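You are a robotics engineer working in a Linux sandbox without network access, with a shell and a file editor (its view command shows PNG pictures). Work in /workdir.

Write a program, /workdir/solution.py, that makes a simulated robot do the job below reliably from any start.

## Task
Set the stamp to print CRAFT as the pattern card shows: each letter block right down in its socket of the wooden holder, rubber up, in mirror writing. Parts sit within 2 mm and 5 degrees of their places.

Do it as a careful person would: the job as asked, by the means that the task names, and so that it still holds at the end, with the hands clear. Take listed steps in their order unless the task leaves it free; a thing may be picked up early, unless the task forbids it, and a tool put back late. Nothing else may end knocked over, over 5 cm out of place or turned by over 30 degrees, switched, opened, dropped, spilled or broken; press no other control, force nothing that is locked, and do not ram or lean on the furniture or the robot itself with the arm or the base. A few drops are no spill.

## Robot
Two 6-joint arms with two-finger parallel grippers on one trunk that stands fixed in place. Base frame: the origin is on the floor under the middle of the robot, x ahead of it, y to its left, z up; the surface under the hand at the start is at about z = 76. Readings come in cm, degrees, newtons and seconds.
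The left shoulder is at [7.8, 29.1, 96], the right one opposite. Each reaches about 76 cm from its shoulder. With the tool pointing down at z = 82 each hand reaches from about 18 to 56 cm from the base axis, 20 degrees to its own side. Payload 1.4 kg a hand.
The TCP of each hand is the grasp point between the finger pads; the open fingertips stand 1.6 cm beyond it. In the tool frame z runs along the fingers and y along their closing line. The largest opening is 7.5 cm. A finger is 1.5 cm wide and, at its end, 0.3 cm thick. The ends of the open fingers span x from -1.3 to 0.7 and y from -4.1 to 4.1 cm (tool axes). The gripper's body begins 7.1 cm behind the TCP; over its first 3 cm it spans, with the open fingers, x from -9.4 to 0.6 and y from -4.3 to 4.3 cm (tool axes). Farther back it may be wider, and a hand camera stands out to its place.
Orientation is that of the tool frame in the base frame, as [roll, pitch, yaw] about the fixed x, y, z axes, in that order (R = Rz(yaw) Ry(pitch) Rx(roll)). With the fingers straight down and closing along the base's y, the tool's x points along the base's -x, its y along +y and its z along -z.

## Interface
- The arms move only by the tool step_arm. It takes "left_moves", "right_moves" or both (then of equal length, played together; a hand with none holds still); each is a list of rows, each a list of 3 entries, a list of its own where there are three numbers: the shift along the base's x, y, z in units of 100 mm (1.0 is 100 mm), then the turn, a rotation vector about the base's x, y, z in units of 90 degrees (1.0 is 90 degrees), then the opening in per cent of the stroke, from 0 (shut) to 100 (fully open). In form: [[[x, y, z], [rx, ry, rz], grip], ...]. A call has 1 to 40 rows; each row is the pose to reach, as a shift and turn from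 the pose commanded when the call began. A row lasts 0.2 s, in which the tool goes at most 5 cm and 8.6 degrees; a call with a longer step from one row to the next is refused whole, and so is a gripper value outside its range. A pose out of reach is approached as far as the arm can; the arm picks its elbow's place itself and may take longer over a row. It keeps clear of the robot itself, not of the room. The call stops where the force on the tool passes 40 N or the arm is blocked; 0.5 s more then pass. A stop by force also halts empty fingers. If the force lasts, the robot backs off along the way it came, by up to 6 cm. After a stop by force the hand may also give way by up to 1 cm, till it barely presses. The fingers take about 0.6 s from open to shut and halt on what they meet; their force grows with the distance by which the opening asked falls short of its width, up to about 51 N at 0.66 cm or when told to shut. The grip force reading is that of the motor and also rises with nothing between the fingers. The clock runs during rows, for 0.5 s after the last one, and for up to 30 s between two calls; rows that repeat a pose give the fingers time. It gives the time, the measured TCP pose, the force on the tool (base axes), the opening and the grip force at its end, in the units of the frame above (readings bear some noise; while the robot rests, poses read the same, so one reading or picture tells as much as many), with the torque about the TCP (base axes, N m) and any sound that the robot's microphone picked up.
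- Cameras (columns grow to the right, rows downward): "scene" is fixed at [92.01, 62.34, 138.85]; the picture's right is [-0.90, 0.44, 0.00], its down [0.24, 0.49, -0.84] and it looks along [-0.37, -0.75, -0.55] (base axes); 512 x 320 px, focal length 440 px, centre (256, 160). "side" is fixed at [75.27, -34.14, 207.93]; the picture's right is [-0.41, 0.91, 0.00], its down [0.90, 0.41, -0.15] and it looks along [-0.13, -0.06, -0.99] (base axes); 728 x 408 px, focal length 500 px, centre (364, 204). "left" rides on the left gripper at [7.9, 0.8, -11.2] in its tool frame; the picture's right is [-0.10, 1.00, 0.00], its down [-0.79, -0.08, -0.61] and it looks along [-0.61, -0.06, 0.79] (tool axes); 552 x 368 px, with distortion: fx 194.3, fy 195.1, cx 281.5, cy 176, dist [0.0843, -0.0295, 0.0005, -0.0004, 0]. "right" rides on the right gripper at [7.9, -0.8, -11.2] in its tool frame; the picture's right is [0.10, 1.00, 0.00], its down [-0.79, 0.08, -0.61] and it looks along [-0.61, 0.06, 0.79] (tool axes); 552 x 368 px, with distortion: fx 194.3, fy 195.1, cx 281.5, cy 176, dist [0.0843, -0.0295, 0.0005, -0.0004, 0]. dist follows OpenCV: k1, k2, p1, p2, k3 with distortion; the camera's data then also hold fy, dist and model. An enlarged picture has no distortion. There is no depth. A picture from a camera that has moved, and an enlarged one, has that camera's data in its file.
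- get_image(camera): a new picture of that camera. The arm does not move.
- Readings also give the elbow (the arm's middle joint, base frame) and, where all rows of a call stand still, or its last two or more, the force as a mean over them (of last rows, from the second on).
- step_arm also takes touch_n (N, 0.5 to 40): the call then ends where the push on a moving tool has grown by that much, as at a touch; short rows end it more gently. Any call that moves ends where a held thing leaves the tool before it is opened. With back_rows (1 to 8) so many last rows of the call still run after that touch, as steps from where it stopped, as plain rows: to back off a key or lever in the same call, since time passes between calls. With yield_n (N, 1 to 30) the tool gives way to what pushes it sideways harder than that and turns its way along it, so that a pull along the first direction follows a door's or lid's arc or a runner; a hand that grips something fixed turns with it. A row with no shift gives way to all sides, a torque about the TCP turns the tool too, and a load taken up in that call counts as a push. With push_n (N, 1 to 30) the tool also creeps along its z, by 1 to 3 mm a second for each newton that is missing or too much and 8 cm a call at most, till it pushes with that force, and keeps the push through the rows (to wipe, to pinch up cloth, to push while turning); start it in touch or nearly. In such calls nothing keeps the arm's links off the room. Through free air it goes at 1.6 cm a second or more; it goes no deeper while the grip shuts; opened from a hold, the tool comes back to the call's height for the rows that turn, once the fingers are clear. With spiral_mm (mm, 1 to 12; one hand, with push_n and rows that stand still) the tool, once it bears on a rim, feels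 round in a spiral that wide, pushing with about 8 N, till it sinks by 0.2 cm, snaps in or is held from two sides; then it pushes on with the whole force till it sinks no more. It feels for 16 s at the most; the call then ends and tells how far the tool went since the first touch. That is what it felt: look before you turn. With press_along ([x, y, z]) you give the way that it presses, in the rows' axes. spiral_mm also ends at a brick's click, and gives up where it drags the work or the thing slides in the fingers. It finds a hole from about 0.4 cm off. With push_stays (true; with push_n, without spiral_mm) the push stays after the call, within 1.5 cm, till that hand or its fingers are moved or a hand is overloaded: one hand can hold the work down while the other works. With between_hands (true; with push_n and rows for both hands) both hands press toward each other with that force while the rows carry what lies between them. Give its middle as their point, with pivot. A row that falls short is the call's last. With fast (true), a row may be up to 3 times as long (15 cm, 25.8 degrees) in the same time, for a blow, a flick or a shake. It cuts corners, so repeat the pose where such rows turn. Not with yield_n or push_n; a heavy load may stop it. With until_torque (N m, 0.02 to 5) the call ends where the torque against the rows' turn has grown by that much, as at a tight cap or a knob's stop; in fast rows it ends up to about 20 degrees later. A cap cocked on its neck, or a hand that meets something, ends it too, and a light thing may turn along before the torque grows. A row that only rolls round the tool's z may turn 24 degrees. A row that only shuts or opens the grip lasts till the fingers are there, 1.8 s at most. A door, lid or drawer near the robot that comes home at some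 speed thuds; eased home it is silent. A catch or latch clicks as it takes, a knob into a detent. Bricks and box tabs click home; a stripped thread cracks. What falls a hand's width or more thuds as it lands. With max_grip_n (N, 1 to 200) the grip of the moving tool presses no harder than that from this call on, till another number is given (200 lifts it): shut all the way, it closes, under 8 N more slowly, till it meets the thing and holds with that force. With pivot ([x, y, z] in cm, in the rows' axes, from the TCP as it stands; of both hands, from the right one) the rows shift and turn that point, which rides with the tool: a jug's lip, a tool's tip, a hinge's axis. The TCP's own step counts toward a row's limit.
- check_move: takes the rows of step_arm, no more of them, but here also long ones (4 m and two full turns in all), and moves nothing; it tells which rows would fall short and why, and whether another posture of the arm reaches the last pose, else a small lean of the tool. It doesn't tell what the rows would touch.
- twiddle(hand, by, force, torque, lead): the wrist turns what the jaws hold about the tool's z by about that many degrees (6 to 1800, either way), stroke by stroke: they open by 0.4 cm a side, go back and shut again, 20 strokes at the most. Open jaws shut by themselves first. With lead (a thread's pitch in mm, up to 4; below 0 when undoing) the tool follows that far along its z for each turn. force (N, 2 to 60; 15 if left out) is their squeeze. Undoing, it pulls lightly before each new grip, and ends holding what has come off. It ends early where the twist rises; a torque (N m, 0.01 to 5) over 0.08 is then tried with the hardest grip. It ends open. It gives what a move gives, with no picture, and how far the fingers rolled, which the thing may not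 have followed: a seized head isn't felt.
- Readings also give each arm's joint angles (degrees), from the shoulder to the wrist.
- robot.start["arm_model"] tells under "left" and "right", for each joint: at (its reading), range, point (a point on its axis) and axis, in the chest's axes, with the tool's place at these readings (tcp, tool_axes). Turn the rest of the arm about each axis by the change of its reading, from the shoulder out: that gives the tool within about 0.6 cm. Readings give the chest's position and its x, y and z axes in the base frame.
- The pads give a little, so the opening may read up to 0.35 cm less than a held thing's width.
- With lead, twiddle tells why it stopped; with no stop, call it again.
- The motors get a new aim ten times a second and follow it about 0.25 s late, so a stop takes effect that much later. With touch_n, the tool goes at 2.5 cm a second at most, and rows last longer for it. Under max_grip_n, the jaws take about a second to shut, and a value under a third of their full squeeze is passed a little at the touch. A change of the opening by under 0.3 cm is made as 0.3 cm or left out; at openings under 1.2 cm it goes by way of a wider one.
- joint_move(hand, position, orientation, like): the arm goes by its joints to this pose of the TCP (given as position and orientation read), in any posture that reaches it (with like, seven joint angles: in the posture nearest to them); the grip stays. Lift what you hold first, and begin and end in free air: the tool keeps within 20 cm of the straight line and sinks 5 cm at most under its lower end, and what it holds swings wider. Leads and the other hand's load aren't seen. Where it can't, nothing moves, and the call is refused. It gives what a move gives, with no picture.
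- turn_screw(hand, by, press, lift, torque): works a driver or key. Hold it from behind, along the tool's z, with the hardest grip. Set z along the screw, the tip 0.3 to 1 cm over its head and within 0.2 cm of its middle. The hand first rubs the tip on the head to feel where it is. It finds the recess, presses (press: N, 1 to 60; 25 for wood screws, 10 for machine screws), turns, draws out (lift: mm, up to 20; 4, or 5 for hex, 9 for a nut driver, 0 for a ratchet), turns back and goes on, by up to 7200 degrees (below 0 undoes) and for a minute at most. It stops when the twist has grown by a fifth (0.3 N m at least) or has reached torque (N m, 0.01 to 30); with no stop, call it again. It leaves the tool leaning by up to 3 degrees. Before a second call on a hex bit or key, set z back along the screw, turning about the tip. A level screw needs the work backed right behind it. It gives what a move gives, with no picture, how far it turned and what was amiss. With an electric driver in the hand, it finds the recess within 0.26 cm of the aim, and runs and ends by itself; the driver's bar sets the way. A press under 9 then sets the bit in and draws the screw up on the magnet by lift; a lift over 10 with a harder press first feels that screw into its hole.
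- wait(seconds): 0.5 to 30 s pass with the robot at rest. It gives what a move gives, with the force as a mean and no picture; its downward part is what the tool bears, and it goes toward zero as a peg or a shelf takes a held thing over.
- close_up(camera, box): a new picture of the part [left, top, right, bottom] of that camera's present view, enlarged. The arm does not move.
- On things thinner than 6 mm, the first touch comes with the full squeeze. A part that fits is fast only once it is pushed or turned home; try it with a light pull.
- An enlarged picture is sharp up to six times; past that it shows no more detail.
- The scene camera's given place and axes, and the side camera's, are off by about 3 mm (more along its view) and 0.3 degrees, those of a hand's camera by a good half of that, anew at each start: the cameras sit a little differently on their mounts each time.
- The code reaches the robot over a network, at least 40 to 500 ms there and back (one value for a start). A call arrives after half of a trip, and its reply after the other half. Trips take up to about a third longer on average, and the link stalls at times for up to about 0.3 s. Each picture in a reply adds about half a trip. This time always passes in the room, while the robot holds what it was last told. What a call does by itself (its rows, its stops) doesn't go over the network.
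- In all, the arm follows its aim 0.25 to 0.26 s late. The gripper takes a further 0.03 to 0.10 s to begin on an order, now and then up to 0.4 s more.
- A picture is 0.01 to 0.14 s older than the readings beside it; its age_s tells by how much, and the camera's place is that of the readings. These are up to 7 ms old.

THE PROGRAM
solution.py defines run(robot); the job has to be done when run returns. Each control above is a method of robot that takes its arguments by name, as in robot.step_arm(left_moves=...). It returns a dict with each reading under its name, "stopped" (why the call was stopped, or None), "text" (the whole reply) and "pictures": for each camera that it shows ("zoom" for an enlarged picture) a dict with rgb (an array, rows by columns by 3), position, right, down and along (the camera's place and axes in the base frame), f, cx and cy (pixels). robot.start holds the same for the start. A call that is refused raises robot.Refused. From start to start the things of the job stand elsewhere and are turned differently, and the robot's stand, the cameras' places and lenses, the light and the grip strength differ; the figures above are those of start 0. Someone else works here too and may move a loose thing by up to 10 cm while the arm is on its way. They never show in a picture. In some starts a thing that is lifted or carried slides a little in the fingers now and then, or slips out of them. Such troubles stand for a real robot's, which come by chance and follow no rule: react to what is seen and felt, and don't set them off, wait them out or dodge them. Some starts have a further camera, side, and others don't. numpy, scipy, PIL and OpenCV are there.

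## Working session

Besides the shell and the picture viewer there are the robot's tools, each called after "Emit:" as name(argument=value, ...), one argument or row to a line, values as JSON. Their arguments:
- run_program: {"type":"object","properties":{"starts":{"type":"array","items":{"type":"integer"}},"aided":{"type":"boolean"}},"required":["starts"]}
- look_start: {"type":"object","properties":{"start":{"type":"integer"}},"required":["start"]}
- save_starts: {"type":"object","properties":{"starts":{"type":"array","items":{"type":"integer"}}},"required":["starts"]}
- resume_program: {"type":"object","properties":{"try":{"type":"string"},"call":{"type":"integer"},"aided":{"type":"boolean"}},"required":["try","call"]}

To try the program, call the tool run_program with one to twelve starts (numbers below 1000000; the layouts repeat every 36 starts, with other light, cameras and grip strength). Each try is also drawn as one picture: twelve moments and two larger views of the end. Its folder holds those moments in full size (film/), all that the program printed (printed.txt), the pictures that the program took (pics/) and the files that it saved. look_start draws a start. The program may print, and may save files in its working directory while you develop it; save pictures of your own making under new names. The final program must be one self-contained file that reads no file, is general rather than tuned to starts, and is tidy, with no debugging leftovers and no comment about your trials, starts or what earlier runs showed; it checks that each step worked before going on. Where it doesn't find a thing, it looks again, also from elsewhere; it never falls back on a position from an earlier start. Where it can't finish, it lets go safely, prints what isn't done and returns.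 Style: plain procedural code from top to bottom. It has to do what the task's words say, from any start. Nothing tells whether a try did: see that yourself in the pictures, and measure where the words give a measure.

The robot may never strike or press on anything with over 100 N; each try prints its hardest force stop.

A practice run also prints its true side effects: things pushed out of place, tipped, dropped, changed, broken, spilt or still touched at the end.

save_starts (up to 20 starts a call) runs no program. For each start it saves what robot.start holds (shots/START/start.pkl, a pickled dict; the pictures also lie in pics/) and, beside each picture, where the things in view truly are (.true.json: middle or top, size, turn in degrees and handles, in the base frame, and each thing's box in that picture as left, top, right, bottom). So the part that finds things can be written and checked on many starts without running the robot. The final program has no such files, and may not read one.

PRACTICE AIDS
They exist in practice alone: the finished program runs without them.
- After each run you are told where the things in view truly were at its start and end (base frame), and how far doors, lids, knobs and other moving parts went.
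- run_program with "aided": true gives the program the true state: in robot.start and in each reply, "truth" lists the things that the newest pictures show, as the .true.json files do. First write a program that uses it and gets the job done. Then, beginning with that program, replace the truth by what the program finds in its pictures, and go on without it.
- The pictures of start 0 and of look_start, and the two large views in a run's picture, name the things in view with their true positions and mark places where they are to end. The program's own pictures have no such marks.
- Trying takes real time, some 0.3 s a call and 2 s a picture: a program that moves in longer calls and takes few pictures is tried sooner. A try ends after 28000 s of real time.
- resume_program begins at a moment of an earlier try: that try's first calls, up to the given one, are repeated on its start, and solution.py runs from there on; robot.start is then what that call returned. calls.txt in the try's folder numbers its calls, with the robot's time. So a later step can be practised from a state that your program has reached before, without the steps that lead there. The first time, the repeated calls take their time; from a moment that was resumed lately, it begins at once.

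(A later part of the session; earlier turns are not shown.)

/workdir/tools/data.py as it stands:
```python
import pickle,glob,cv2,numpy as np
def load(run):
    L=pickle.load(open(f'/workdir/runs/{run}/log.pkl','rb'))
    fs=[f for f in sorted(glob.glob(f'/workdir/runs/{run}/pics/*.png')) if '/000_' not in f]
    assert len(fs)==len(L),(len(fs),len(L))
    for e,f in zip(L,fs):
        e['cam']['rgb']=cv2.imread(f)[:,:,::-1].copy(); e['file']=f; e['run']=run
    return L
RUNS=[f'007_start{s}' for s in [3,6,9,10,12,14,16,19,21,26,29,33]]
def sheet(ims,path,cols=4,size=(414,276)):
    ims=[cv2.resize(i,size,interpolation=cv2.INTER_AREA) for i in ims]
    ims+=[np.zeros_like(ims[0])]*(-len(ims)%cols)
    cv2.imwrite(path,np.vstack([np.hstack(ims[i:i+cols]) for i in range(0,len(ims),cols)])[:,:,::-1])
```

```bash
cd /workdir && cat src/40_look* src/60_main*; cat dev/log.py
```

```text
# ---------------------------------------------------------------- looking

def hand_solids(opening):
    """The hand as convex solids in the tool frame."""
    solids = [lattice((-9.4, 0.7), (-4.8, 4.8), (-5.9, -15))]
    for side in (-1, 1):
        cuts = [lattice((back, front), side * (opening / 2 + np.array([0, thick])), [z]) for z, back, front, thick in FINGER]
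        solids += [np.vstack(pair) for pair in zip(cuts, cuts[1:])]
    return solids


def hide(view, solids, margin):
    """The view with what these solids cover, and that many cm round them, marked as hidden."""
    distance = norm(np.mean(solids[-1], 0) - view["camera"][:3, 3])
    return {**view, "hidden": view["hidden"] | cover(view, solids, int(margin * view["f"] / distance))}


def look(arm, points=None):
    """A view from the hand's camera: all that it sees, or the part that shows these points."""
    lens, hand = arm["lens"], arm["hand"]
    middle = half = np.array(lens["rgb"].shape[1::-1]) / 2
    if points is not None:
        local = carry(inv(tool(arm) @ arm["mount"]), points)
        flat = local[:, :2] / np.maximum(local[:, 2:], 1)
        spread = np.polyval([lens["dist"][1], lens["dist"][0], 1], np.minimum((flat ** 2).sum(1, keepdims=True), 2))
        pixels = [lens["cx"], lens["cy"]] + lens["f"] * spread * flat
        part = half * np.clip((np.ptp(pixels, axis=0) / half).max() / 2, 1 / 6, 1)
        middle, half = np.clip((pixels.min(0) + pixels.max(0)) / 2, part, 2 * half - part), part
    box = [int(round(edge)) for edge in np.concatenate([middle - half, middle + half])]
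    picture = arm["robot"].close_up(camera=hand, box=box)["pictures"]["zoom"]
    arm["read"] = inverse(hand, camera_pose(picture) @ inv(arm["mount"]))
    view = make_view(picture, tool(arm) @ arm["mount"], arm["table"])
    solids = hand_solids(arm["opening"]) + ([carry(arm["held"][1], BODY_CORNERS * [1, 1, 1.15])] if arm["held"] else [])
    return hide(view, [carry(tool(arm), solid) for solid in solids], 0.3)


def around(place, radius):
    return place + radius * np.vstack([np.eye(3), -np.eye(3)])


def view_from(world, arm, place, rotations, distance):
    """Bring the camera to about that distance from a place, with the tool in the handiest of these rotations."""
    further = np.arange(0, 45, 4)
    targets = arm["mount"][:3, 3] + np.outer(distance + further, turn(Y, -18) @ Z)
    tools = frame(rotations[:, None], place - (rotations[:, None] @ targets[..., None])[..., 0])
    costs = tool_costs(world, arm, tools, arm["opening"], None) + further / 8
    costs[clearance(world, tools, arm["opening"]) < 2.5] = np.inf
    if np.isinf(costs.min()):
        return False
    travel(world, arm, inverse(arm["hand"], tools[np.unravel_index(costs.argmin(), costs.shape)]))
    return True


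def rolled(arm, place, roll):
    """Rotations of the tool that lean more and more from the arm's base toward a place, rolled by that angle."""
    heading = np.degrees(np.arctan2(*(place - BASES[arm["hand"]])[1::-1]))
    return turn(Z, heading) @ turn(Y, -np.arange(0, 55, 6)) @ turn(Z, roll) @ DOWN


def see_holder(world, arm, anywhere):
    """Find the holder from where the arm is, near its known place or anywhere. Returns the view of it, or None."""
    rough = world["holder"]
    if anywhere:
        view = look(arm)
        guesses = holder_guesses(view)
        if len(guesses) == 0:
            return None
        rough = search(holder_score(view, world["seated"]), guesses, [0.4, 0.4, 0.3, 0, 0, 3], 10)[0]
    view = look(arm, carry(rough, corners(8.5, 3.2, -2.5, 2)))
    pose = fit_holder(view, np.tile(rough, (8, 1, 1)), world["seated"])
    print("  holder", None if pose is None else difference(pose, frame(turn(Z, -90))))  # DEBUG
    if pose is None:
        return None
    world["holder"] = pose
    return view


def card_face(world):
    return carry(world["card"], np.vstack([corners(CARD[0], CARD[1], 0, 0), corners(CARD[0], 0, 0, CARD[2])]))


def from_holder(world, place):
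    """How far a place lies beside the holder."""
    return norm(np.maximum(abs(carry(inv(world["holder"]), place[None])[0, :2]) - WALLS.max(0)[:2], 0))


def on_holder(world, place):
    return from_holder(world, place) < 1 and place[2] > TABLE + RIM - 0.3


def in_front(world, view, place):
    """The corners of those parts of the stamp that may stand between the camera and a place."""
    solids = []
    for pose, half in obstacles({**world, "blocks": {}, "card": None}, None):
        spot, eye = carry(inv(pose), np.array([place, view["camera"][:3, 3]]))
        side = (abs(spot) - half).argmax()
        if abs(spot[side]) > half[side] > np.sign(spot[side]) * eye[side]:
            solids.append(carry(pose, corners(half[0], half[1], -half[2], half[2])))
    return solids


def see_block(world, arm, letter, place):
    """The fit of a letter's block from a close look at a place, or None."""
    view = look(arm, around(place, 4.5))
    view["hidden"] |= cover(view, in_front(world, view, place), 2)
    if world["card"] is not None:
        view = hide(view, [card_face(world)], 1.0)
    fit = find_block(view, letter, on_holder(world, place), world["blocks"].get(letter))
    print("  saw", letter, place, fit and "%s up %s " % (fit["pose"][:3, 3], fit["pose"][2, :3]) + " ".join("%s %.2f" % item for item in list(fit.items())[1:]))  # DEBUG
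    if fit is None or abs(fit["pose"][2, 3] - TABLE - 3) > 3.5 or (letter in SPARE_LETTERS and fit["match"] < READABLE):
        return None
    return {**fit, "pose": levelled(view, letter, fit["pose"])}


def bare(view):
    """Mask of the bare table."""
    return (view["saturation"] < 0.17) & (view["value"] > 0.12) & (view["hidden"] == 0)


def scan(world, arm, letters):
    """Look over all that the arm's camera sees for the card, the bare table and these blocks.

    Returns for each letter the fits that may be its block.
    """
    view = look(arm)
    if world["card"] is None:
        world["card"] = find_card(view)
    if world["card"] is not None:
        view = hide(view, [card_face(world)], 1.0)
    world["free"] |= sample(bare(view), project(view, CELLS.reshape(GRID + (3,)))) > 0.5
    fits = {letter: [] for letter in letters}
    for letter in letters:
        for middle, raised in itertools.product(patches(view, letter)[:6], (True, False)):
            place = on_level(view, middle, TABLE + 1.8 + raised * RIM)
            fit = raised == on_holder(world, place) and see_block(world, arm, letter, place)
            fits[letter] += [fit] if fit else []
            if fit and fit["match"] > READABLE:
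                break
    return fits


def lookouts(arm):
    """Joint angles from which an arm sees its half of the table, the most telling first."""
    side = np.sign(BASES[arm["hand"]][1])
    places = [(33, 13, 110, -10, 20), (30, 12, 100, -10, 0), (30, 26, 105, 5, 10), (38, 2, 104, -35, 15)]
    return [inverse(arm["hand"], pointing([x, side * y, z], side * heading, lean)) for x, y, z, heading, lean in places]


def calibrate(world, arm):
    """Find the offsets of an arm's joint readings from three views of the holder."""
    hand, known = arm["hand"], world["holder"]
    for goal in lookouts(arm):
        travel(world, arm, goal)
        if not see_holder(world, arm, True):
            continue
        sights = [(arm["read"], inv(tool(arm)) @ world["holder"])]
        for roll in (40, -40, 0):
            place = world["holder"][:3, 3]
            if view_from(world, arm, place, rolled(arm, place, roll), 25) and see_holder(world, arm, True):
                sights.append((arm["read"], inv(tool(arm)) @ world["holder"]))
        readings, seen = (np.array(column) for column in zip(*sights))
        spread = np.outer(norm(seen[:, :3, 3], axis=1) + 15, [1, 1, 1.7, 0, 0, 0]) / 200 + [0, 0, 0, 1.2, 1.2, 0.5]

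        def holder_at(values):
            return frame(turn(Z, values[8]), [values[6], values[7], TABLE + RIM])

        def errors(values):
            misfit = difference(forward(hand, readings + values[:6]) @ seen, holder_at(values)) / spread
            tie = [] if known is None else np.tanh(difference(holder_at(values), known) / 0.6)
            return np.concatenate([misfit.ravel(), values[:6] / ENCODER_ERROR, tie])

        first = difference(world["holder"], np.eye(4))
        result = least_squares(errors, np.concatenate([arm["offsets"], first[[0, 1, 5]]]))
        print(" calibrated", hand, len(sights), result.x, abs(result.fun).max())  # DEBUG
        if len(sights) >= 3 and abs(result.fun).max() < 5:
            arm["offsets"], world["holder"] = result.x[:6], holder_at(result.x)
            return
    raise Trouble("the holder can't be made out")


def survey(world, wanted):
    """Look for blocks from one lookout after the other, till each of them is recognised."""
    def promise(fit):
        return fit["match"] + fit["share"] - sum(norm(fit["pose"][:2, 3] - place[:2]) < 3 for place in world["vain"])

    fits = {letter: [] for letter in wanted}
    world["blocks"] = {letter: pose for letter, pose in world["blocks"].items() if letter not in wanted}
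    for number, arm in itertools.product(range(4), world["arms"]):
        unsure = [letter for letter in wanted if not any(fit["match"] > READABLE for fit in fits[letter])]
        if (unsure or world["card"] is None) and (number < 2 or not all(fits.values())):
            travel(world, arm, lookouts(arm)[number])
            for letter, more in scan(world, arm, unsure).items():
                fits[letter] += more
                if fits[letter]:
                    world["blocks"][letter] = max(fits[letter], key=promise)["pose"]




# ---------------------------------------------------------------- the job

def holding(world):
    return next((arm for arm in world["arms"] if arm["held"]), None)


def advance(world, letter):
    """Bring a block one step nearer: into its socket if the grasp allows it, else to a better rest."""
    if holding(world) and holding(world)["held"][0] != letter:
        let_go(world)
    if letter not in world["blocks"]:
        raise Trouble("block %s can't be found" % letter)
    plan = make_plan(world, letter)
    arm = holding(world) or pick(world, plan, letter)
    fit = see_held(arm)
    cost = socket_costs(world, arm, letter, inv(arm["held"][1])[None])[0]
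    if fit and fit["match"] > READABLE and cost < choose_rest(world, plan, arm)[0]:
        insert(world, arm)
    else:
        put_down(world, plan, arm)


def lift_hands(world):
    """Draw the hands up from whatever they are at, and shut the empty ones."""
    for arm in world["arms"]:
        reach(arm, above(tool(arm), np.clip(TABLE + 11 - tool(arm)[2, 3], 0, HOVER)))
        if arm["opening"] < EMPTY:
            arm["held"] = None
        set_grip(arm, 0)


def recover(world):
    """After a mishap, find out anew where the holder and the loose blocks are."""
    lift_hands(world)
    for number, arm in itertools.product(range(4), world["arms"]):
        travel(world, arm, lookouts(arm)[number])
        if see_holder(world, arm, True):
            break
    else:
        raise Trouble("the holder can't be found")
    check_seats(world, arm)
    in_hand = [arm["held"][0] for arm in world["arms"] if arm["held"]]
    survey(world, [letter for letter in WORD + SPARE_LETTERS if letter not in world["seated"] + in_hand])


def attempt(world, step, *details):
    """Do a step of the job. Returns whether it worked."""
    try:
        step(world, *details)
    except (Trouble, world["robot"].Refused) as trouble:
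        print("Trouble: %s." % trouble)
        return False
    return True


def prepare(world):
    """Calibrate the arms on the holder, and find the blocks."""
    lift_hands(world)
    for arm in world["arms"]:
        calibrate(world, arm)
    survey(world, WORD + SPARE_LETTERS)


def set_letter(world, letter):
    """Work on a letter until it is seated, or has had its share of tries."""
    for _ in range(9):
        if letter in world["seated"]:
            return
        if not attempt(world, advance, letter):
            attempt(world, recover)
    any(attempt(world, let_go) for _ in range(3))


def let_go(world):
    """Put down what a hand still holds, and take both hands away."""
    lift_hands(world)
    arm = holding(world)
    if arm:
        put_down(world, make_plan(world, arm["held"][0]), arm)
    for arm in world["arms"]:
        park(world, arm)


def run(robot):
    world = {"robot": robot, "arms": [make_arm(robot, hand) for hand in ("right", "left")], "holder": None,
             "card": None, "blocks": {}, "seated": [], "vain": [], "free": np.zeros(GRID, bool)}
    if any(attempt(world, prepare) for _ in range(3)):
        for letter in WORD * 2:
            set_letter(world, letter)
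    any(attempt(world, let_go) for _ in range(3))
    missing = [letter for letter in WORD if letter not in world["seated"]]
    print("Not set: %s." % ", ".join(missing) if missing else "The stamp is set to print %s." % WORD)


# ---- development logging
import pickle
np.set_printoptions(precision=2, suppress=True, linewidth=170)
CALLS, COUNT = [], [0, 0]
class _Abort(BaseException): pass
_make_view = make_view
def make_view(picture, camera, table):
    view = _make_view(picture, camera, table)
    view["n"], view["table"] = COUNT[0], table
    COUNT[0] += 1
    if COUNT[0] > 380: raise _Abort("too many views")
    return view
def _slim(x):
    if isinstance(x, dict) and "hue" in x:
        return {"view": x.get("n"), "table": x.get("table"), "camera": x["camera"], "f": x["f"], "centre": x["centre"], "hidden": cv2.imencode(".png", x["hidden"])[1]}
    if isinstance(x, list): return list(x)
    if isinstance(x, np.ndarray) and x.size > 4000: return x[::len(x) // 200]
    return x
def _logged(function):
    def wrapper(*args):
        result = function(*args)
        CALLS.append((function.__name__, [_slim(a) for a in args], result))
        return result
    return wrapper
for _name in ("fit_holder", "find_block", "find_card", "fit_held", "fit_seated"):
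    if _name in globals(): globals()[_name] = _logged(globals()[_name])
_print = print
_LOG = open("log.txt", "w")
def print(*args):
    _print("[%d]" % (COUNT[0] - 1), *args, file=_LOG, flush=True)
    if not str(args[0]).startswith(" "):
        _print("[%d]" % (COUNT[0] - 1), *args); COUNT[1] += 1
        if COUNT[1] > 4: raise _Abort("too many troubles")
_run = run
def run(robot):
    try: _run(robot)
    except _Abort as e: _print("ABORT", e)
    finally: pickle.dump(CALLS, open("calls.pkl", "wb"))
```

```bash
cd /workdir && cat src/50_handle*; cat tools/build.py; cat tools/lg
```

```text
# ---------------------------------------------------------------- taking and putting down

def fit_held(view, letter, held, mount):
    """The fit of a block between the jaws, or None: its pose in the tool frame, and how much of its foot is hidden."""
    view = {**view, "camera": mount}
    guesses = frame(turn(Y, np.arange(-30, 31, 10))[:, None] @ held[:3, :3], held[:3, 3] + lattice((-1, 0, 1), [0], (-1, 0, 1)) / 2)
    fit = fit_block(view, letter, guesses.reshape(-1, 4, 4), held)
    pose = squared(fit["pose"], Y)
    pose, share = fit_outline(view, pose, block_parts(view, letter, pose), [1, 1, 1, 0.4, 10, 0.4], 4)
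    print("  held", letter, difference(pose, held), "free", difference(fit["pose"], pose), "share %.2f" % share, " ".join("%s %.2f" % item for item in list(fit.items())[1:]))  # DEBUG
    front = lattice(np.linspace(-0.6, 0.6, 5), [-BODY[1]], np.arange(0.05 - BODY[2], 0, 0.05))
    sunk = BODY[2] * np.mean(sample(coloured(view, letter), project(view, carry(pose, front))) < 0.5)
    return {**fit, "pose": pose, "sunk": sunk} if share > 0.2 and fit["score"] > 2 else None


def see_held(arm, covers=()):
    """Check that the block is still between the jaws, and see how it sits there. Returns its fit, or None."""
    letter, held = arm["held"]
    if arm["opening"] < EMPTY:
        raise Trouble("block %s is not in the fingers" % letter)
    view = look(arm, around((tool(arm) @ held)[:3, 3], 3.5))
    fit = fit_held({**view, "hidden": cover(view, covers, 3)}, letter, held, arm["mount"])
    if fit and (not covers or (abs(difference(fit["pose"], held)) > [0.2, 0.2, 0.2, 3, 3, 3]).any()):
        arm["held"] = letter, fit["pose"]
    return fit


def refresh(world, arm, letter):
    """Look closely at a block and at what stands next to it. Returns its fit, or None if it isn't there."""
    place = world["blocks"][letter][:3, 3]
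    if from_holder(world, place) < 8:
        see_holder(world, arm, False)
    for other, pose in world["blocks"].items():
        fit = other != letter and norm(pose[:3, 3] - place) < 9 and see_block(world, arm, other, pose[:3, 3])
        if fit and fit["match"] > READABLE:
            world["blocks"][other] = fit["pose"]
    fit = see_block(world, arm, letter, place)
    if fit:
        world["blocks"][letter] = fit["pose"]
    return fit


def pick(world, plan, letter):
    """Take a block and lift it. Returns the arm that holds it."""
    hovering = None
    for _ in range(6):
        arm, grasp, opening = choose_grasp(world, plan, letter)
        if arm is hovering and (abs(difference(above(grasp), tool(arm))) < [1.2, 1.2, 1.2, 9, 9, 9]).all():
            break
        travel(world, arm, inverse(arm["hand"], above(grasp)))
        set_grip(arm, opening)
        hovering = arm
        if not refresh(world, arm, letter):
            world["vain"].append(world["blocks"][letter][:3, 3])
            raise Trouble("block %s is not where it was" % letter)
    else:
        raise Trouble("block %s can't be made out" % letter)
    if abs(opening - arm["grip"]) > 0.3:
        set_grip(arm, opening)
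    for height, onward in ((2.8, 2.8), (0.3, 0)):
        reach(arm, above(grasp, height), 0.3)
        relax(arm)
        block = world["blocks"][letter]
        fit = see_block(world, arm, letter, block[:3, 3])
        shift = fit["pose"][:3, 3] - block[:3, 3] if fit else np.zeros(3)
        if norm(shift) > 2:
            raise Trouble("block %s is not between the fingers" % letter)
        grasp, world["blocks"][letter] = shifted(grasp, shift), shifted(block, shift)
        if norm(difference(above(grasp, onward), tool(arm))[:3]) > 0.2 + onward / 10:
            reach(arm, above(grasp, onward), 0.2)
            relax(arm)
        print("  at grasp", difference(tool(arm), above(grasp, onward)), "seen shift", shift)  # DEBUG
    held = squared(inv(tool(arm)) @ world["blocks"][letter], Y)
    arm["held"] = letter, shifted(held, -held[1, 3] * Y)
    set_grip(arm, EMPTY, 5)
    set_grip(arm, 0)
    print("  opening", arm["opening"], difference(tool(arm), grasp))  # DEBUG
    reach(arm, above(tool(arm)))
    return arm


def release(arm, opening):
    """Take the strain off the arm, open the jaws and draw them up."""
    relax(arm)
    pose = tool(arm)
    set_grip(arm, opening, 4)
    arm["held"] = None
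    reach(arm, above(pose))


def is_bare(world, arm, place):
    """Look whether the table is still bare round a place, and keep it in mind if it isn't."""
    view = look(arm, around(place, 4.5))
    near = norm(CELLS[:, :2] - place[:2], axis=1) < 2.6
    taken = sample(~bare(view) & (view["hidden"] == 0), project(view, CELLS[near])).mean()
    print("  taken %.2f" % taken)  # DEBUG
    if taken > 0.15:
        world["free"] &= ~near.reshape(GRID)
    return taken <= 0.15


def put_down(world, plan, arm):
    """Put the held block down on the table, so that it can be taken in a better way."""
    letter = arm["held"][0]
    for _ in range(6):
        cost, pose, rest = choose_rest(world, plan, arm)
        if np.isinf(cost):
            raise Trouble("there is no room to put block %s down" % letter)
        if (abs(difference(above(pose), tool(arm))) < [1.5, 1.5, 1.5, 12, 12, 12]).all():
            break
        travel(world, arm, inverse(arm["hand"], above(pose)))
        see_held(arm)
    if not is_bare(world, arm, rest[:3, 3]):
        raise Trouble("something lies where block %s was to be put down" % letter)
    reach(arm, above(pose, 0.8), 0.3)
    for depth in (0.3, 0.7, 1.1, 1.5):
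        drive(arm, inverse(arm["hand"], shifted(pose, -depth * Z)), 0.15)
        print("  down", depth, difference(tool(arm), pose))  # DEBUG
        if tool(arm)[2, 3] > pose[2, 3] - depth + 0.45:
            break
    world["blocks"][letter] = rest
    release(arm, arm["opening"] + FINGER_ROOM)
    refresh(world, arm, letter)


# ---------------------------------------------------------------- setting a block into its socket

def see_fit(world, arm, anywhere=False):
    """Look at the holder and the held block. Returns the block's shift from its seat, and how deep it is in."""
    if not see_holder(world, arm, anywhere) and (anywhere or not see_holder(world, arm, True)):
        raise Trouble("the holder can't be seen")
    fit = see_held(arm, [carry(world["holder"], FRONT_WALL)])
    letter, held = arm["held"]
    error = difference(inv(world["holder"]) @ tool(arm) @ held, socket(letter))
    if not fit or norm(error[3:]) > 45:
        raise Trouble("block %s has slid in the fingers" % letter)
    print("  fit", error, "sunk %.2f" % fit["sunk"])  # DEBUG
    return error[:3], fit["sunk"]


def over_socket(world, arm, height):
    """The pose of the tool that holds the block's foot that high over the rim of its socket."""
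    letter, held = arm["held"]
    return world["holder"] @ shifted(socket(letter), (SOCKET_DEPTH + height) * Z) @ inv(held)


def landing(world, arm, angles):
    """Where the block's foot meets the rim, and how it is turned, if only the shoulder moves on from these angles."""
    letter, held = arm["held"]
    path = inv(world["holder"]) @ forward(arm["hand"], angles + np.outer([0, 1], SHOULDER)) @ held
    start, end = difference(path @ frame(place=-BODY[2] * Z), shifted(socket(letter), (SOCKET_DEPTH - BODY[2]) * Z))
    return start + (end - start) * (start[2] + 0.05) / (start[2] - end[2])


def aim_at_socket(world, arm, aside):
    """Turn the wrist until lowering the shoulder alone will take the block into its socket, or that far behind it."""
    wrist = np.eye(6)[3:]

    def miss(step=np.zeros(3)):
        return landing(world, arm, joints(arm) + step @ wrist)[[0, 1, 5]] - aside * Y

    relax(arm)
    for _ in range(6):
        height = see_fit(world, arm)[0][2] - SOCKET_DEPTH
        print("  landing", miss(), "height %.2f" % height)  # DEBUG
        if norm(miss()[:2]) < 0.07 and abs(miss()[2]) < 1:
            return
        if height < 0.35:
            lower(arm, height - 0.7)
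            relax(arm, SHOULDER)
        goal = joints(arm) + np.clip(least_squares(miss, np.zeros(3)).x, -3, 3) @ wrist
        settle(arm, goal, WRIST_JOINTS)
        print("  settled", (joints(arm) - goal).round(2), "expect", miss())  # DEBUG


def lower(arm, depth):
    """Lower the tool by turning the shoulder alone, which leaves the other joints at rest."""
    slope = (forward(arm["hand"], joints(arm) + SHOULDER) - tool(arm))[2, 3]
    drive(arm, joints(arm) - SHOULDER * depth / slope, 0.1, SHOULDER)


def insert(world, arm):
    """Set the held block into its socket, as deep as the fingers fit beside its neighbour, and let go of it."""
    hand, letter = arm["hand"], arm["held"][0]
    for _ in range(3):
        travel(world, arm, inverse(hand, over_socket(world, arm, 5.5)))
        if norm(see_fit(world, arm, True)[0][:2]) < 2.5:
            break
    aside = 0
    for further in (0, 0, -0.1, 0.1):
        reach(arm, over_socket(world, arm, 2.6), 0.3)
        see_fit(world, arm)
        reach(arm, over_socket(world, arm, 0.8))
        aim_at_socket(world, arm, aside + further)
        lower(arm, tool(arm)[2, 3] - over_socket(world, arm, -0.6)[2, 3])
        shift, sunk = see_fit(world, arm)
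        if sunk < 0.4:
            drive(arm, inverse(hand, over_socket(world, arm, -SOCKET_DEPTH)), 0.1)
            shift, sunk = see_fit(world, arm)
        if sunk > 0.18:
            break
        # The block stands on the rim, which tells how far it was misjudged along the camera's slanting view.
        aside = np.clip(0.65 * (SOCKET_DEPTH - shift[2]), -0.25, 0.25)
    else:
        raise Trouble("block %s doesn't go into its socket" % letter)
    release(arm, 2 * BODY[0] + 0.6)
    world["seated"].append(letter)
    del world["blocks"][letter]
    check_seats(world, arm)


# ---------------------------------------------------------------- checking the seats

def fit_seated(view, letter, holder):
    """How high a block stands in its socket; infinite if it isn't in it, the right way round."""
    seat = holder @ socket(letter)
    small = window(view, seat[:3, 3] + Z, 7.5)
    poses = seat @ frame(place=np.outer(np.arange(0, SOCKET_DEPTH, 0.1), Z))
    pose = max(poses, key=lambda pose: letter_match(small, letter, pose))
    pose = fit_outline(view, pose, [pad_part(view, np.eye(4))], [0.01, 0.01, 1, 0.3, 0.3, 1], 4)[0]
    match, reverse = (letter_match(small, letter, twin) for twin in pose @ TWINS[:2])
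    print("  seated", letter, difference(inv(holder) @ pose, socket(letter)), "match %.2f reverse %.2f" % (match, reverse))  # DEBUG
    return (inv(seat) @ pose)[2, 3] if match > max(reverse, 0.65) else np.inf


def see_seats(world, arm):
    """Look at the holder aslant from the front. Returns how high each letter's block stands in its socket."""
    rotations = turn(Z, [90, 70, 110]) @ turn(Y, [[-24], [-14], [-34]]) @ DOWN
    view_from(world, arm, world["holder"][:3, 3] + Z, world["holder"][:3, :3] @ rotations.reshape(-1, 3, 3), 19)
    view = see_holder(world, arm, False) or see_holder(world, arm, True)
    if not view:
        raise Trouble("the holder can't be seen")
    return {letter: fit_seated(view, letter, world["holder"]) for letter in WORD}


def press(world, arm, letter, height):
    """Press a block that stands that high down into its socket, with the tips of the shut fingers."""
    def touching():
        top = world["holder"] @ socket(letter) @ pointing((LETTER_TOP + height) * Z, 90, 5)
        return top @ frame(place=-FINGER[0, 0] * Z)

    travel(world, arm, inverse(arm["hand"], above(touching(), 3)))
    if see_holder(world, arm, False):
        reach(arm, above(touching(), 0.6), 0.2)
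        drive(arm, inverse(arm["hand"], shifted(touching(), -(height + 1.5) * Z)), 0.1)
        reach(arm, above(touching()))


def check_seats(world, arm):
    """See which blocks are in their sockets, and press down those that stand high."""
    set_grip(arm, 0)
    heights = see_seats(world, arm)
    for letter, share in itertools.product(WORD, (0.6, 1)):
        if share * RIGHT_DOWN < heights[letter] < np.inf and not arm["held"]:
            print("Pressing block %s down." % letter)
            press(world, arm, letter, heights[letter])
            heights = see_seats(world, arm)
    world["seated"] = [letter for letter in WORD if heights[letter] <= RIGHT_DOWN]
    world["blocks"] = {letter: pose for letter, pose in world["blocks"].items() if letter not in world["seated"]}
import sys,glob
parts=sorted(glob.glob('/workdir/src/*.py'))
if len(sys.argv)>1 and sys.argv[1].isdigit(): parts=[p for p in parts if int(p.split('/')[-1][:2])<=int(sys.argv[1])]; sys.argv.pop(1)
open('/workdir/solution.py','w').write(''.join(open(p).read() for p in parts+sys.argv[1:]).rstrip()+'\n')
#!/bin/bash
# lg run from to [exclude-pattern]
awk -v a=$2 -v b=$3 '{n=substr($1,2)+0; if(n>=a&&n<=b){$1=$1;print}}' /workdir/runs/$1/log.txt | grep -vE "holder share${4:+|$4}" | sed -E 's/ merit [-0-9.]+//; s/askew.tilt.short //; s/ free \[[^]]*\]//' | cut -c1-150
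```

```bash
cd /workdir && cat tools/t_ins.py; for r in runs/020*; do echo "== $r $(grep -c . $r/log.txt) views $(tail -1 $r/log.txt | cut -c1-60)"; grep -E "Trouble|Pressing|TRAVEL|TEXT" $r/log.txt | cut -c1-140; tail -1 $r/calls.txt | cut -c1-100; done
```

```text
import sys,re,glob,numpy as np
np.set_printoptions(precision=2,suppress=True,linewidth=170)
rows={l:[] for l in 'CRAFT'}
for run in sys.argv[1:]:
    L=open(run+'/log.txt').read().split('\n'); letter=None; fits=[]; land=None; lands=0; tries=0; prev=''
    for l in L:
        m=re.match(r'\[(\d+)\]\s+held (\w)',l)
        if m: letter=m[2]
        m=re.match(r'\[(\d+)\]\s+landing \[(.*?)\]',l)
        if m:
            tries+=len(fits)>1
            land=np.array(m[2].split(),float); fits=[]; lands+=1
        m=re.match(r'\[(\d+)\]\s+fit \[(.*?)\] sunk (.*)',l)
        if m: fits.append((int(m[1]),np.array(m[2].split()+[m[3]],float)))
        if ' seated C' in l and land is not None and fits:
            rows[letter].append((run[5:],tries,lands,land,fits)); land=None; lands=0; tries=0; fits=[]
for l in rows:
    v=np.array([r[4][-1][1] for r in rows[l]]); print(l,len(v),'mean',v.mean(0)[[0,1,5]],'sd',v.std(0)[[0,1,5]],'z+sunk %.2f'%(v[:,2]+v[:,6]).mean(),'aims',[r[2] for r in rows[l]])
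    for run,tries,lands,land,fits in rows[l]:
        if tries>1 or fits[-1][1][6]<.4: print('  ',run.ljust(12),tries,lands,land,fits[-1][0],len(fits),fits[0][1][[0,1,2,6]],fits[-1][1][[0,1,2,6]])
== runs/020_start53 348 views [152] The stamp is set to print CRAFT.
[55]   TRAVEL right [ 28.  43. -21. -38. -15. -41.] [-0.22 -0.38  1.66 -0.61  0.13  0.25]
[73] Pressing block R down.
376 564.4 s step_arm
== runs/020_start54 276 views [129] The stamp is set to print CRAFT.
316 526.7 s step_arm
== runs/020_start56 350 views [166] The stamp is set to print CRAFT.
421 669.5 s step_arm
== runs/020_start58 307 views [140] The stamp is set to print CRAFT.
[9]   TRAVEL left [-54.  49. -31. -47.  -1.  38.] [-0.18 -0.67  1.51 -0.31 -0.03  0.01]
[24]   TRAVEL left [-33.   9. -23.  -4.   8.  22.] [-0.02 -0.01  0.86 -2.95 -0.06  0.04]
[47]   TRAVEL right [ 30.  72. -61. -16. -19. 107.] [-0.14  0.85 -2.    0.71  0.37  0.13]
343 491.2 s step_arm
== runs/020_start59 316 views [146] The stamp is set to print CRAFT.
361 683.9 s step_arm
== runs/020_start60 340 views [173] The stamp is set to print CRAFT.
[35] Trouble: block C is not where it was.
381 653.1 s step_arm
== runs/020_start61 364 views [184] The stamp is set to print CRAFT.
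[121] Trouble: block F is not where it was.
423 693.6 s step_arm
== runs/020_start63 355 views [163] The stamp is set to print CRAFT.
[25] Trouble: block C is not where it was.
[81]   TRAVEL left [-22.  57. -42. -23.   6.  39.] [-0.25 -1.31  2.02 -0.69 -0.03  0.02]
420 693.4 s step_arm
== runs/020_start64 293 views [138] The stamp is set to print CRAFT.
346 657.0 s step_arm
== runs/020_start66 282 views [133] The stamp is set to print CRAFT.
314 443.5 s step_arm
```

```bash
cd /workdir && for r in runs/020*; do echo "== $r"; tac $r/log.txt | awk '/grasp T/{exit}{print}' | tac | grep -E "landing|  fit |seated T|Press" | tail -7 | cut -c1-130; done; grep -l Pressing runs/020*/log.txt runs/019*/log.txt
```

```text
== runs/020_start53
[145]   fit [ 0.    0.11  1.82  0.39 -0.45 -0.09] sunk 0.00
[145]   landing [-0.08 -0.06 -0.08] height 0.72
[147]   fit [ 0.04  0.21  1.86  0.06 -0.48  0.06] sunk 0.00
[147]   landing [-0.04  0.01  0.06] height 0.76
[149]   fit [-0.04  0.13  0.9  -0.46 -0.57 -0.57] sunk 0.00
[151]   fit [ 0.02  0.35  0.19  0.95 -0.3  -2.11] sunk 0.60
[152]   seated T [-0.   -0.   -0.01  0.02 -0.08 -0.14] match 0.92 reverse 0.32
== runs/020_start54
[122]   fit [ 0.21 -0.08  3.5  -0.32 -0.18 -0.53] sunk 0.04
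[124]   fit [ 0.13 -0.08  1.64 -0.01 -0.19 -0.44] sunk 0.03
[124]   landing [ 0.24 -0.32 -0.46] height 0.54
[126]   fit [-0.12  0.24  1.65  0.51  0.46  0.02] sunk 0.01
[126]   landing [-0.02 -0.    0.  ] height 0.55
[128]   fit [ 0.    0.02  0.49 -0.83 -0.04 -0.55] sunk 0.44
[129]   seated T [-0.01 -0.    0.05  0.06 -0.14 -0.01] match 0.91 reverse 0.40
== runs/020_start56
[159]   fit [ 0.13 -0.19  1.71 -0.32 -0.28 -0.39] sunk 0.03
[159]   landing [ 0.06 -0.37 -0.38] height 0.61
[161]   fit [ 0.13  0.18  1.79  0.46 -0.15 -0.08] sunk 0.05
[161]   landing [ 0.04 -0.01 -0.07] height 0.69
[163]   fit [ 0.01  0.15  0.56 -0.6  -0.01 -1.2 ] sunk 0.26
[165]   fit [ 0.    0.18 -0.11  0.09 -0.18 -0.71] sunk 0.93
[166]   seated T [-0.01 -0.    0.01  0.03 -0.17 -0.05] match 0.92 reverse 0.33
== runs/020_start58
[133]   landing [-0.08  0.22  0.11] height 0.50
[135]   fit [-0.07  0.04  1.58  0.05  0.46  0.1 ] sunk 0.00
[135]   landing [ 0.   -0.19  0.08] height 0.48
[137]   fit [-0.03  0.18  1.57  0.15  0.24 -0.14] sunk 0.00
[137]   landing [ 0.05 -0.05 -0.15] height 0.47
[139]   fit [-0.01  0.    0.36 -1.1  -0.1  -0.98] sunk 0.62
[140]   seated T [-0.01 -0.    0.01  0.05 -0.21  0.03] match 0.89 reverse 0.39
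== runs/020_start59
[139]   fit [-0.01 -0.09  1.85  0.19 -0.23  0.15] sunk 0.03
[139]   landing [ 0.15 -0.38  0.11] height 0.75
[141]   fit [-0.16  0.28  1.78  0.99  0.11  0.05] sunk 0.02
[141]   landing [-0.02  0.03  0.02] height 0.68
[143]   fit [-0.01  0.01  0.58 -0.57 -0.62 -0.49] sunk 0.28
[145]   fit [-0.02  0.02 -0.04 -0.11 -0.39 -0.51] sunk 0.89
[146]   seated T [-0.01 -0.    0.04  0.11 -0.27 -0.04] match 0.89 reverse 0.40
== runs/020_start60
[166]   fit [ 0.11 -0.11  2.03 -0.09 -0.08 -0.41] sunk 0.01
[166]   landing [-0.13 -0.3  -0.38] height 0.93
[168]   fit [ 0.28  0.15  2.15  1.33 -0.27  0.18] sunk 0.00
[168]   landing [ 0.02 -0.01  0.21] height 1.05
[170]   fit [ 0.02  0.04  0.81  0.37  0.39 -0.3 ] sunk 0.15
[172]   fit [ 0.02  0.19 -0.08 -0.15  0.01 -1.37] sunk 0.91
[173]   seated T [-0.   -0.    0.    0.02 -0.05 -0.21] match 0.92 reverse 0.30
== runs/020_start61
[177]   fit [ 0.3  -0.04  3.42 -0.17 -0.39 -0.22] sunk 0.05
[179]   fit [ 0.22 -0.05  1.72 -0.04 -0.42 -0.2 ] sunk 0.04
[179]   landing [ 0.41 -0.35 -0.22] height 0.62
[181]   fit [-0.22  0.29  1.74  0.68  0.73  0.24] sunk 0.05
[181]   landing [-0.06  0.01  0.21] height 0.64
[183]   fit [-0.01  0.03  0.35 -1.15 -0.37 -0.62] sunk 0.57
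[184]   seated T [-0.01 -0.    0.02  0.08 -0.22 -0.08] match 0.91 reverse 0.43
== runs/020_start63
[156]   fit [-0.03  0.12  2.01  0.58 -0.07 -0.26] sunk 0.04
[156]   landing [ 0.09 -0.14 -0.29] height 0.91
[158]   fit [-0.12  0.29  2.04  0.97  0.14  0.02] sunk 0.02
[158]   landing [-0.    0.03 -0.  ] height 0.94
[160]   fit [-0.02  0.02  0.7  -0.13 -0.26 -0.06] sunk 0.22
[162]   fit [-0.01  0.04 -0.02  0.29 -0.21 -0.2 ] sunk 0.93
[163]   seated T [-0.   -0.    0.07  0.07 -0.07  0.02] match 0.92 reverse 0.43
== runs/020_start64
[131]   fit [-0.14 -0.16  1.72 -0.44  0.34  0.13] sunk 0.02
[131]   landing [-0.33 -0.28  0.16] height 0.62
[133]   fit [ 0.2   0.09  1.81  0.32 -0.2   0.26] sunk 0.01
[133]   landing [ 0.01 -0.03  0.29] height 0.71
[135]   fit [-0.01  0.04  0.8  -0.62  0.28 -0.1 ] sunk 0.16
[137]   fit [-0.01  0.18 -0.06 -0.18 -0.36 -0.75] sunk 0.89
[138]   seated T [-0.   -0.    0.01 -0.   -0.07  0.16] match 0.91 reverse 0.30
== runs/020_start66
[126]   fit [-0.03 -0.09  3.53 -0.38 -0.36 -0.03] sunk 0.03
[128]   fit [ 0.04 -0.18  1.67 -0.25 -0.39 -0.03] sunk 0.02
[128]   landing [ 0.2  -0.43 -0.04] height 0.57
[130]   fit [-0.13  0.21  1.66  0.6  -0.06 -0.08] sunk 0.01
[130]   landing [ 0.02 -0.01 -0.09] height 0.56
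[132]   fit [-0.02  0.01  0.38 -0.92 -0.9  -0.84] sunk 0.57
[133]   seated T [-0.   -0.    0.01  0.04 -0.09  0.05] match 0.91 reverse 0.37
runs/020_start53/log.txt
runs/019_start16/log.txt
```

```bash
cd /workdir && tools/lg 020_start53 60 78 "held" | tail -50
```

```text
[60] fit [-0.04 -0.22 3.2 -0.63 -0.4 0.32] sunk 0.00
[61] holder [ 50.33 -6.9 79.18 0.89 0.32 -16.29]
[62] fit [-0.13 -0.16 2.08 -0.25 -0.04 0.35] sunk 0.00
[62] landing [ 0.15 -0.42 0.33] height 0.98
[62] settled [-0.06 -0.07 0.08 0.2 -0.07 -0.01] expect [ 0.14 -0.04 -0.09]
[63] holder [ 50.34 -6.93 79.2 0.94 0.3 -16.28]
[64] fit [-0.23 0.21 2.18 0.66 0.1 -0.07] sunk 0.00
[64] landing [ 0.06 -0.05 -0.08] height 1.08
[64] settled [ 0.01 -0.02 0.04 0.42 0.16 0.08] expect [ 0.1 -0.19 0.12]
[65] holder [ 50.32 -6.93 79.16 0.92 0.29 -16.27]
[66] fit [-0.2 0.09 2.15 0.34 0.06 0.14] sunk 0.01
[66] landing [ 0.08 -0.18 0.12] height 1.05
[66] settled [-0.02 -0.01 0.2 -0.4 -0.07 0.07] expect [-0.02 0.09 0.02]
[67] holder [ 50.34 -6.96 79.19 0.97 0.26 -16.27]
[68] fit [-0.33 0.32 2.11 0.93 0.3 0.07] sunk 0.00
[68] landing [-0.06 0.08 0.05] height 1.01
[68] settled [ 0.14 -0.02 0. 0.04 0.12 -0.08] expect [-0.12 -0.12 0.1 ]
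[69] holder [ 50.28 -6.88 79.19 0.95 0.29 -16.19]
[70] fit [-0.31 0.19 2.07 0.62 0.32 0.09] sunk 0.00
[70] landing [-0.05 -0.04 0.07] height 0.97
[71] holder [ 50.17 -6.93 79.09 0.77 0.42 -16.64]
[72] fit [-0.01 0.01 0.59 -0.49 -0.8 0.5 ] sunk 0.46
[73] holder [ 50.12 -6.77 79.07 1.03 0.16 -15.89]
[73] seated C [-0. 0. 0.13 -0.07 -0.12 0.05] match 0.80 reverse 0.42
[73] seated R [-0.01 0. 0.19 -0.03 -0.1 0.21] match 0.74 reverse 0.39
[73] seated A [ 0. 0. -0. 0. -0. -0.] match -0.06 reverse -0.33
[73] seated F [ 0. 0. 1. 0. -0. -0.] match -0.24 reverse -0.22
[73] seated T [ 0. 0. -0. 0. -0. -0.] match -0.05 reverse 0.35
[73] Pressing block R down.
[74] holder [ 50.93 -6.32 79.4 0.78 0.14 -15.47]
[75] holder [ 50.25 -6.7 79.32 1.1 0.02 -15.92]
[75] seated C [-0.01 0. 0.12 -0.08 -0.13 0.09] match 0.80 reverse 0.41
[75] seated R [-0.01 0. 0.19 -0.04 -0.11 0.07] match 0.71 reverse 0.35
[75] seated A [-0. -0. 0. 0. 0. 0.] match -0.00 reverse -0.31
[75] seated F [ 0. -0. 1. 0. 0. 0.] match -0.23 reverse -0.23
[75] seated T [-0. 0. -0. 0. 0. 0.] match -0.04 reverse 0.37
[75] grasp A left 0.0 0.0 0.0 0.0 k 1 phi 350 cost 4.7 [ -9. 51. -20. -41. 3. 16.]
[76] saw T [52.54 17.74 78.89] [53.06 17.17 77.74] up [-0. -0.02 1. ] share 0.80 sure 9.98 match 0.87 score 8.83
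[77] saw A [52.2 22.6 78.88] [52.65 21.96 77.7 ] up [-0. -0.02 1. ] share 0.98 sure 9.48 match 0.91 score 8.35
[77] grasp A left 0.0 0.0 0.0 0.0 k 1 phi 350 cost 4.2 [ -9. 53. -21. -41. 3. 17.]
[78] saw A [52.59 21.96 77.79] [52.57 22.02 77.92] up [ 0.01 -0.01 1. ] share 0.98 sure 8.57 match 0.89 score 7.91
[78] at grasp [-0.03 0.08 -0.14 -0.26 0.15 -0.24] seen shift [-0.05 0.06 0.16]
```

```bash
cd /workdir && ls runs/020_start53 runs/020_start53/film | head -40; cat runs/020_start53/printed.txt | head; cat tools/show.py
```

```text
runs/020_start53:
calls.pkl
calls.txt
film
film.png
log.txt
pics
printed.txt
solution.py

runs/020_start53/film:
00_0s.png
01_30s.png
02_57s.png
03_81s.png
04_109s.png
05_137s.png
06_189s.png
07_238s.png
08_301s.png
09_373s.png
10_466s.png
11_564s.png
[73] Pressing block R down.
[152] The stamp is set to print CRAFT.
import sys; sys.path.insert(0,'/workdir/tools')
from replay import *
# show.py cols gain run:n,n,n run:n ...   raw pictures by view number
cols=int(sys.argv[1]); gain=float(sys.argv[2]); ims=[]
for a in sys.argv[3:]:
    run,ns=a.split(':')
    for n in eval('['+ns+']'):
        im=cv2.imread(files(run)[n])[:,:,::-1]; im=np.uint8(255*(im/255.)**(1/gain)).copy(); cv2.putText(im,str(n),(5,25),0,.8,(255,255,255),2); ims.append(im)
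w=min(1800//cols,740); sheet(ims,'/workdir/out/a.png',cols,(w,w*372//552))
```

```bash
cd /workdir && sed -n 1,80p tools/replay.py; python3 tools/replay.py 020_start53 "[73,75,152]" 2 | tail -20 | cut -c1-160
```

```text
import sys,glob,pickle,time; sys.path.insert(0,'/workdir/tools')
from data import sheet
for f in sorted(glob.glob('/workdir/src/*.py')): exec(open(f).read())
np.set_printoptions(precision=2,suppress=True,linewidth=170)
import functools
@functools.lru_cache
def files(run): return sorted(glob.glob(f'/workdir/runs/{run}/pics/*_zoom.png'),key=lambda p:int(p.split('/')[-1].split('_')[0]))
def thaw(run,v):
    rgb=cv2.imread(files(run)[v['view']])[:,:,::-1]
    w=make_view({'rgb':rgb,'f':v['f'],'cx':v['centre'][0]+.5,'cy':v['centre'][1]+.5},v['camera'],v['table']); w['hidden']=cv2.imdecode(v['hidden'],0); w['n']=v['view']; return w
def calls(run,names=None,ns=None):
    for name,args,res in pickle.load(open(f'/workdir/runs/{run}/calls.pkl','rb')):
        if (names is None or name in names) and (ns is None or args[0]['view'] in ns): yield name,[thaw(run,args[0])]+args[1:],res
def draw(view,pose,solids,k=1,colour=(0,255,255),im=None):
    if im is None:
        im=cv2.resize((np.clip(view['rgb'],0,1)*255).astype(np.uint8),None,fx=k,fy=k,interpolation=cv2.INTER_CUBIC)
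        im[cv2.Canny(cv2.resize(view['hidden'],None,fx=k,fy=k)*255,1,2)>0]=(0,255,0); cv2.putText(im,str(view.get('n')),(5,30*k),0,k,(255,255,255),2*k)
    if pose is not None:
        for s in solids:
            p=(project(view,carry(pose,s))+.5)*k-.5
            cv2.polylines(im,[cv2.convexHull(np.int32(p*16))],True,colour,1,cv2.LINE_AA,4)
    return im
BS=[BODY_CORNERS,corners(PAD[0],PAD[1],PAD[2],PAD[2])]
def overlay(name,args,res,k=1):
    v=args[0]
    if name=='fit_holder': return draw(v,res,[WALLS,PLATE],k)
    if name=='find_card': return draw(v,res,[np.vstack([corners(10,4.8,0,0),corners(10,0,0,11.1)])],k)
    if isinstance(res,dict): res=res['pose']
    return draw(v,res if isinstance(res,np.ndarray) and res.shape==(4,4) else None,BS,k)
if __name__=='__main__':
    run=sys.argv[1]; ns=eval(sys.argv[2]) if len(sys.argv)>2 else None; cols=int(sys.argv[3]) if len(sys.argv)>3 else 4
    k=2 if cols<4 else 1
    ims=[overlay(*c,k) for c in calls(run,None,ns)]
    sheet(ims[:cols*6],'/workdir/out/a.png',cols,(1800//cols,1800//cols*372//552)); print(len(ims))
18
```

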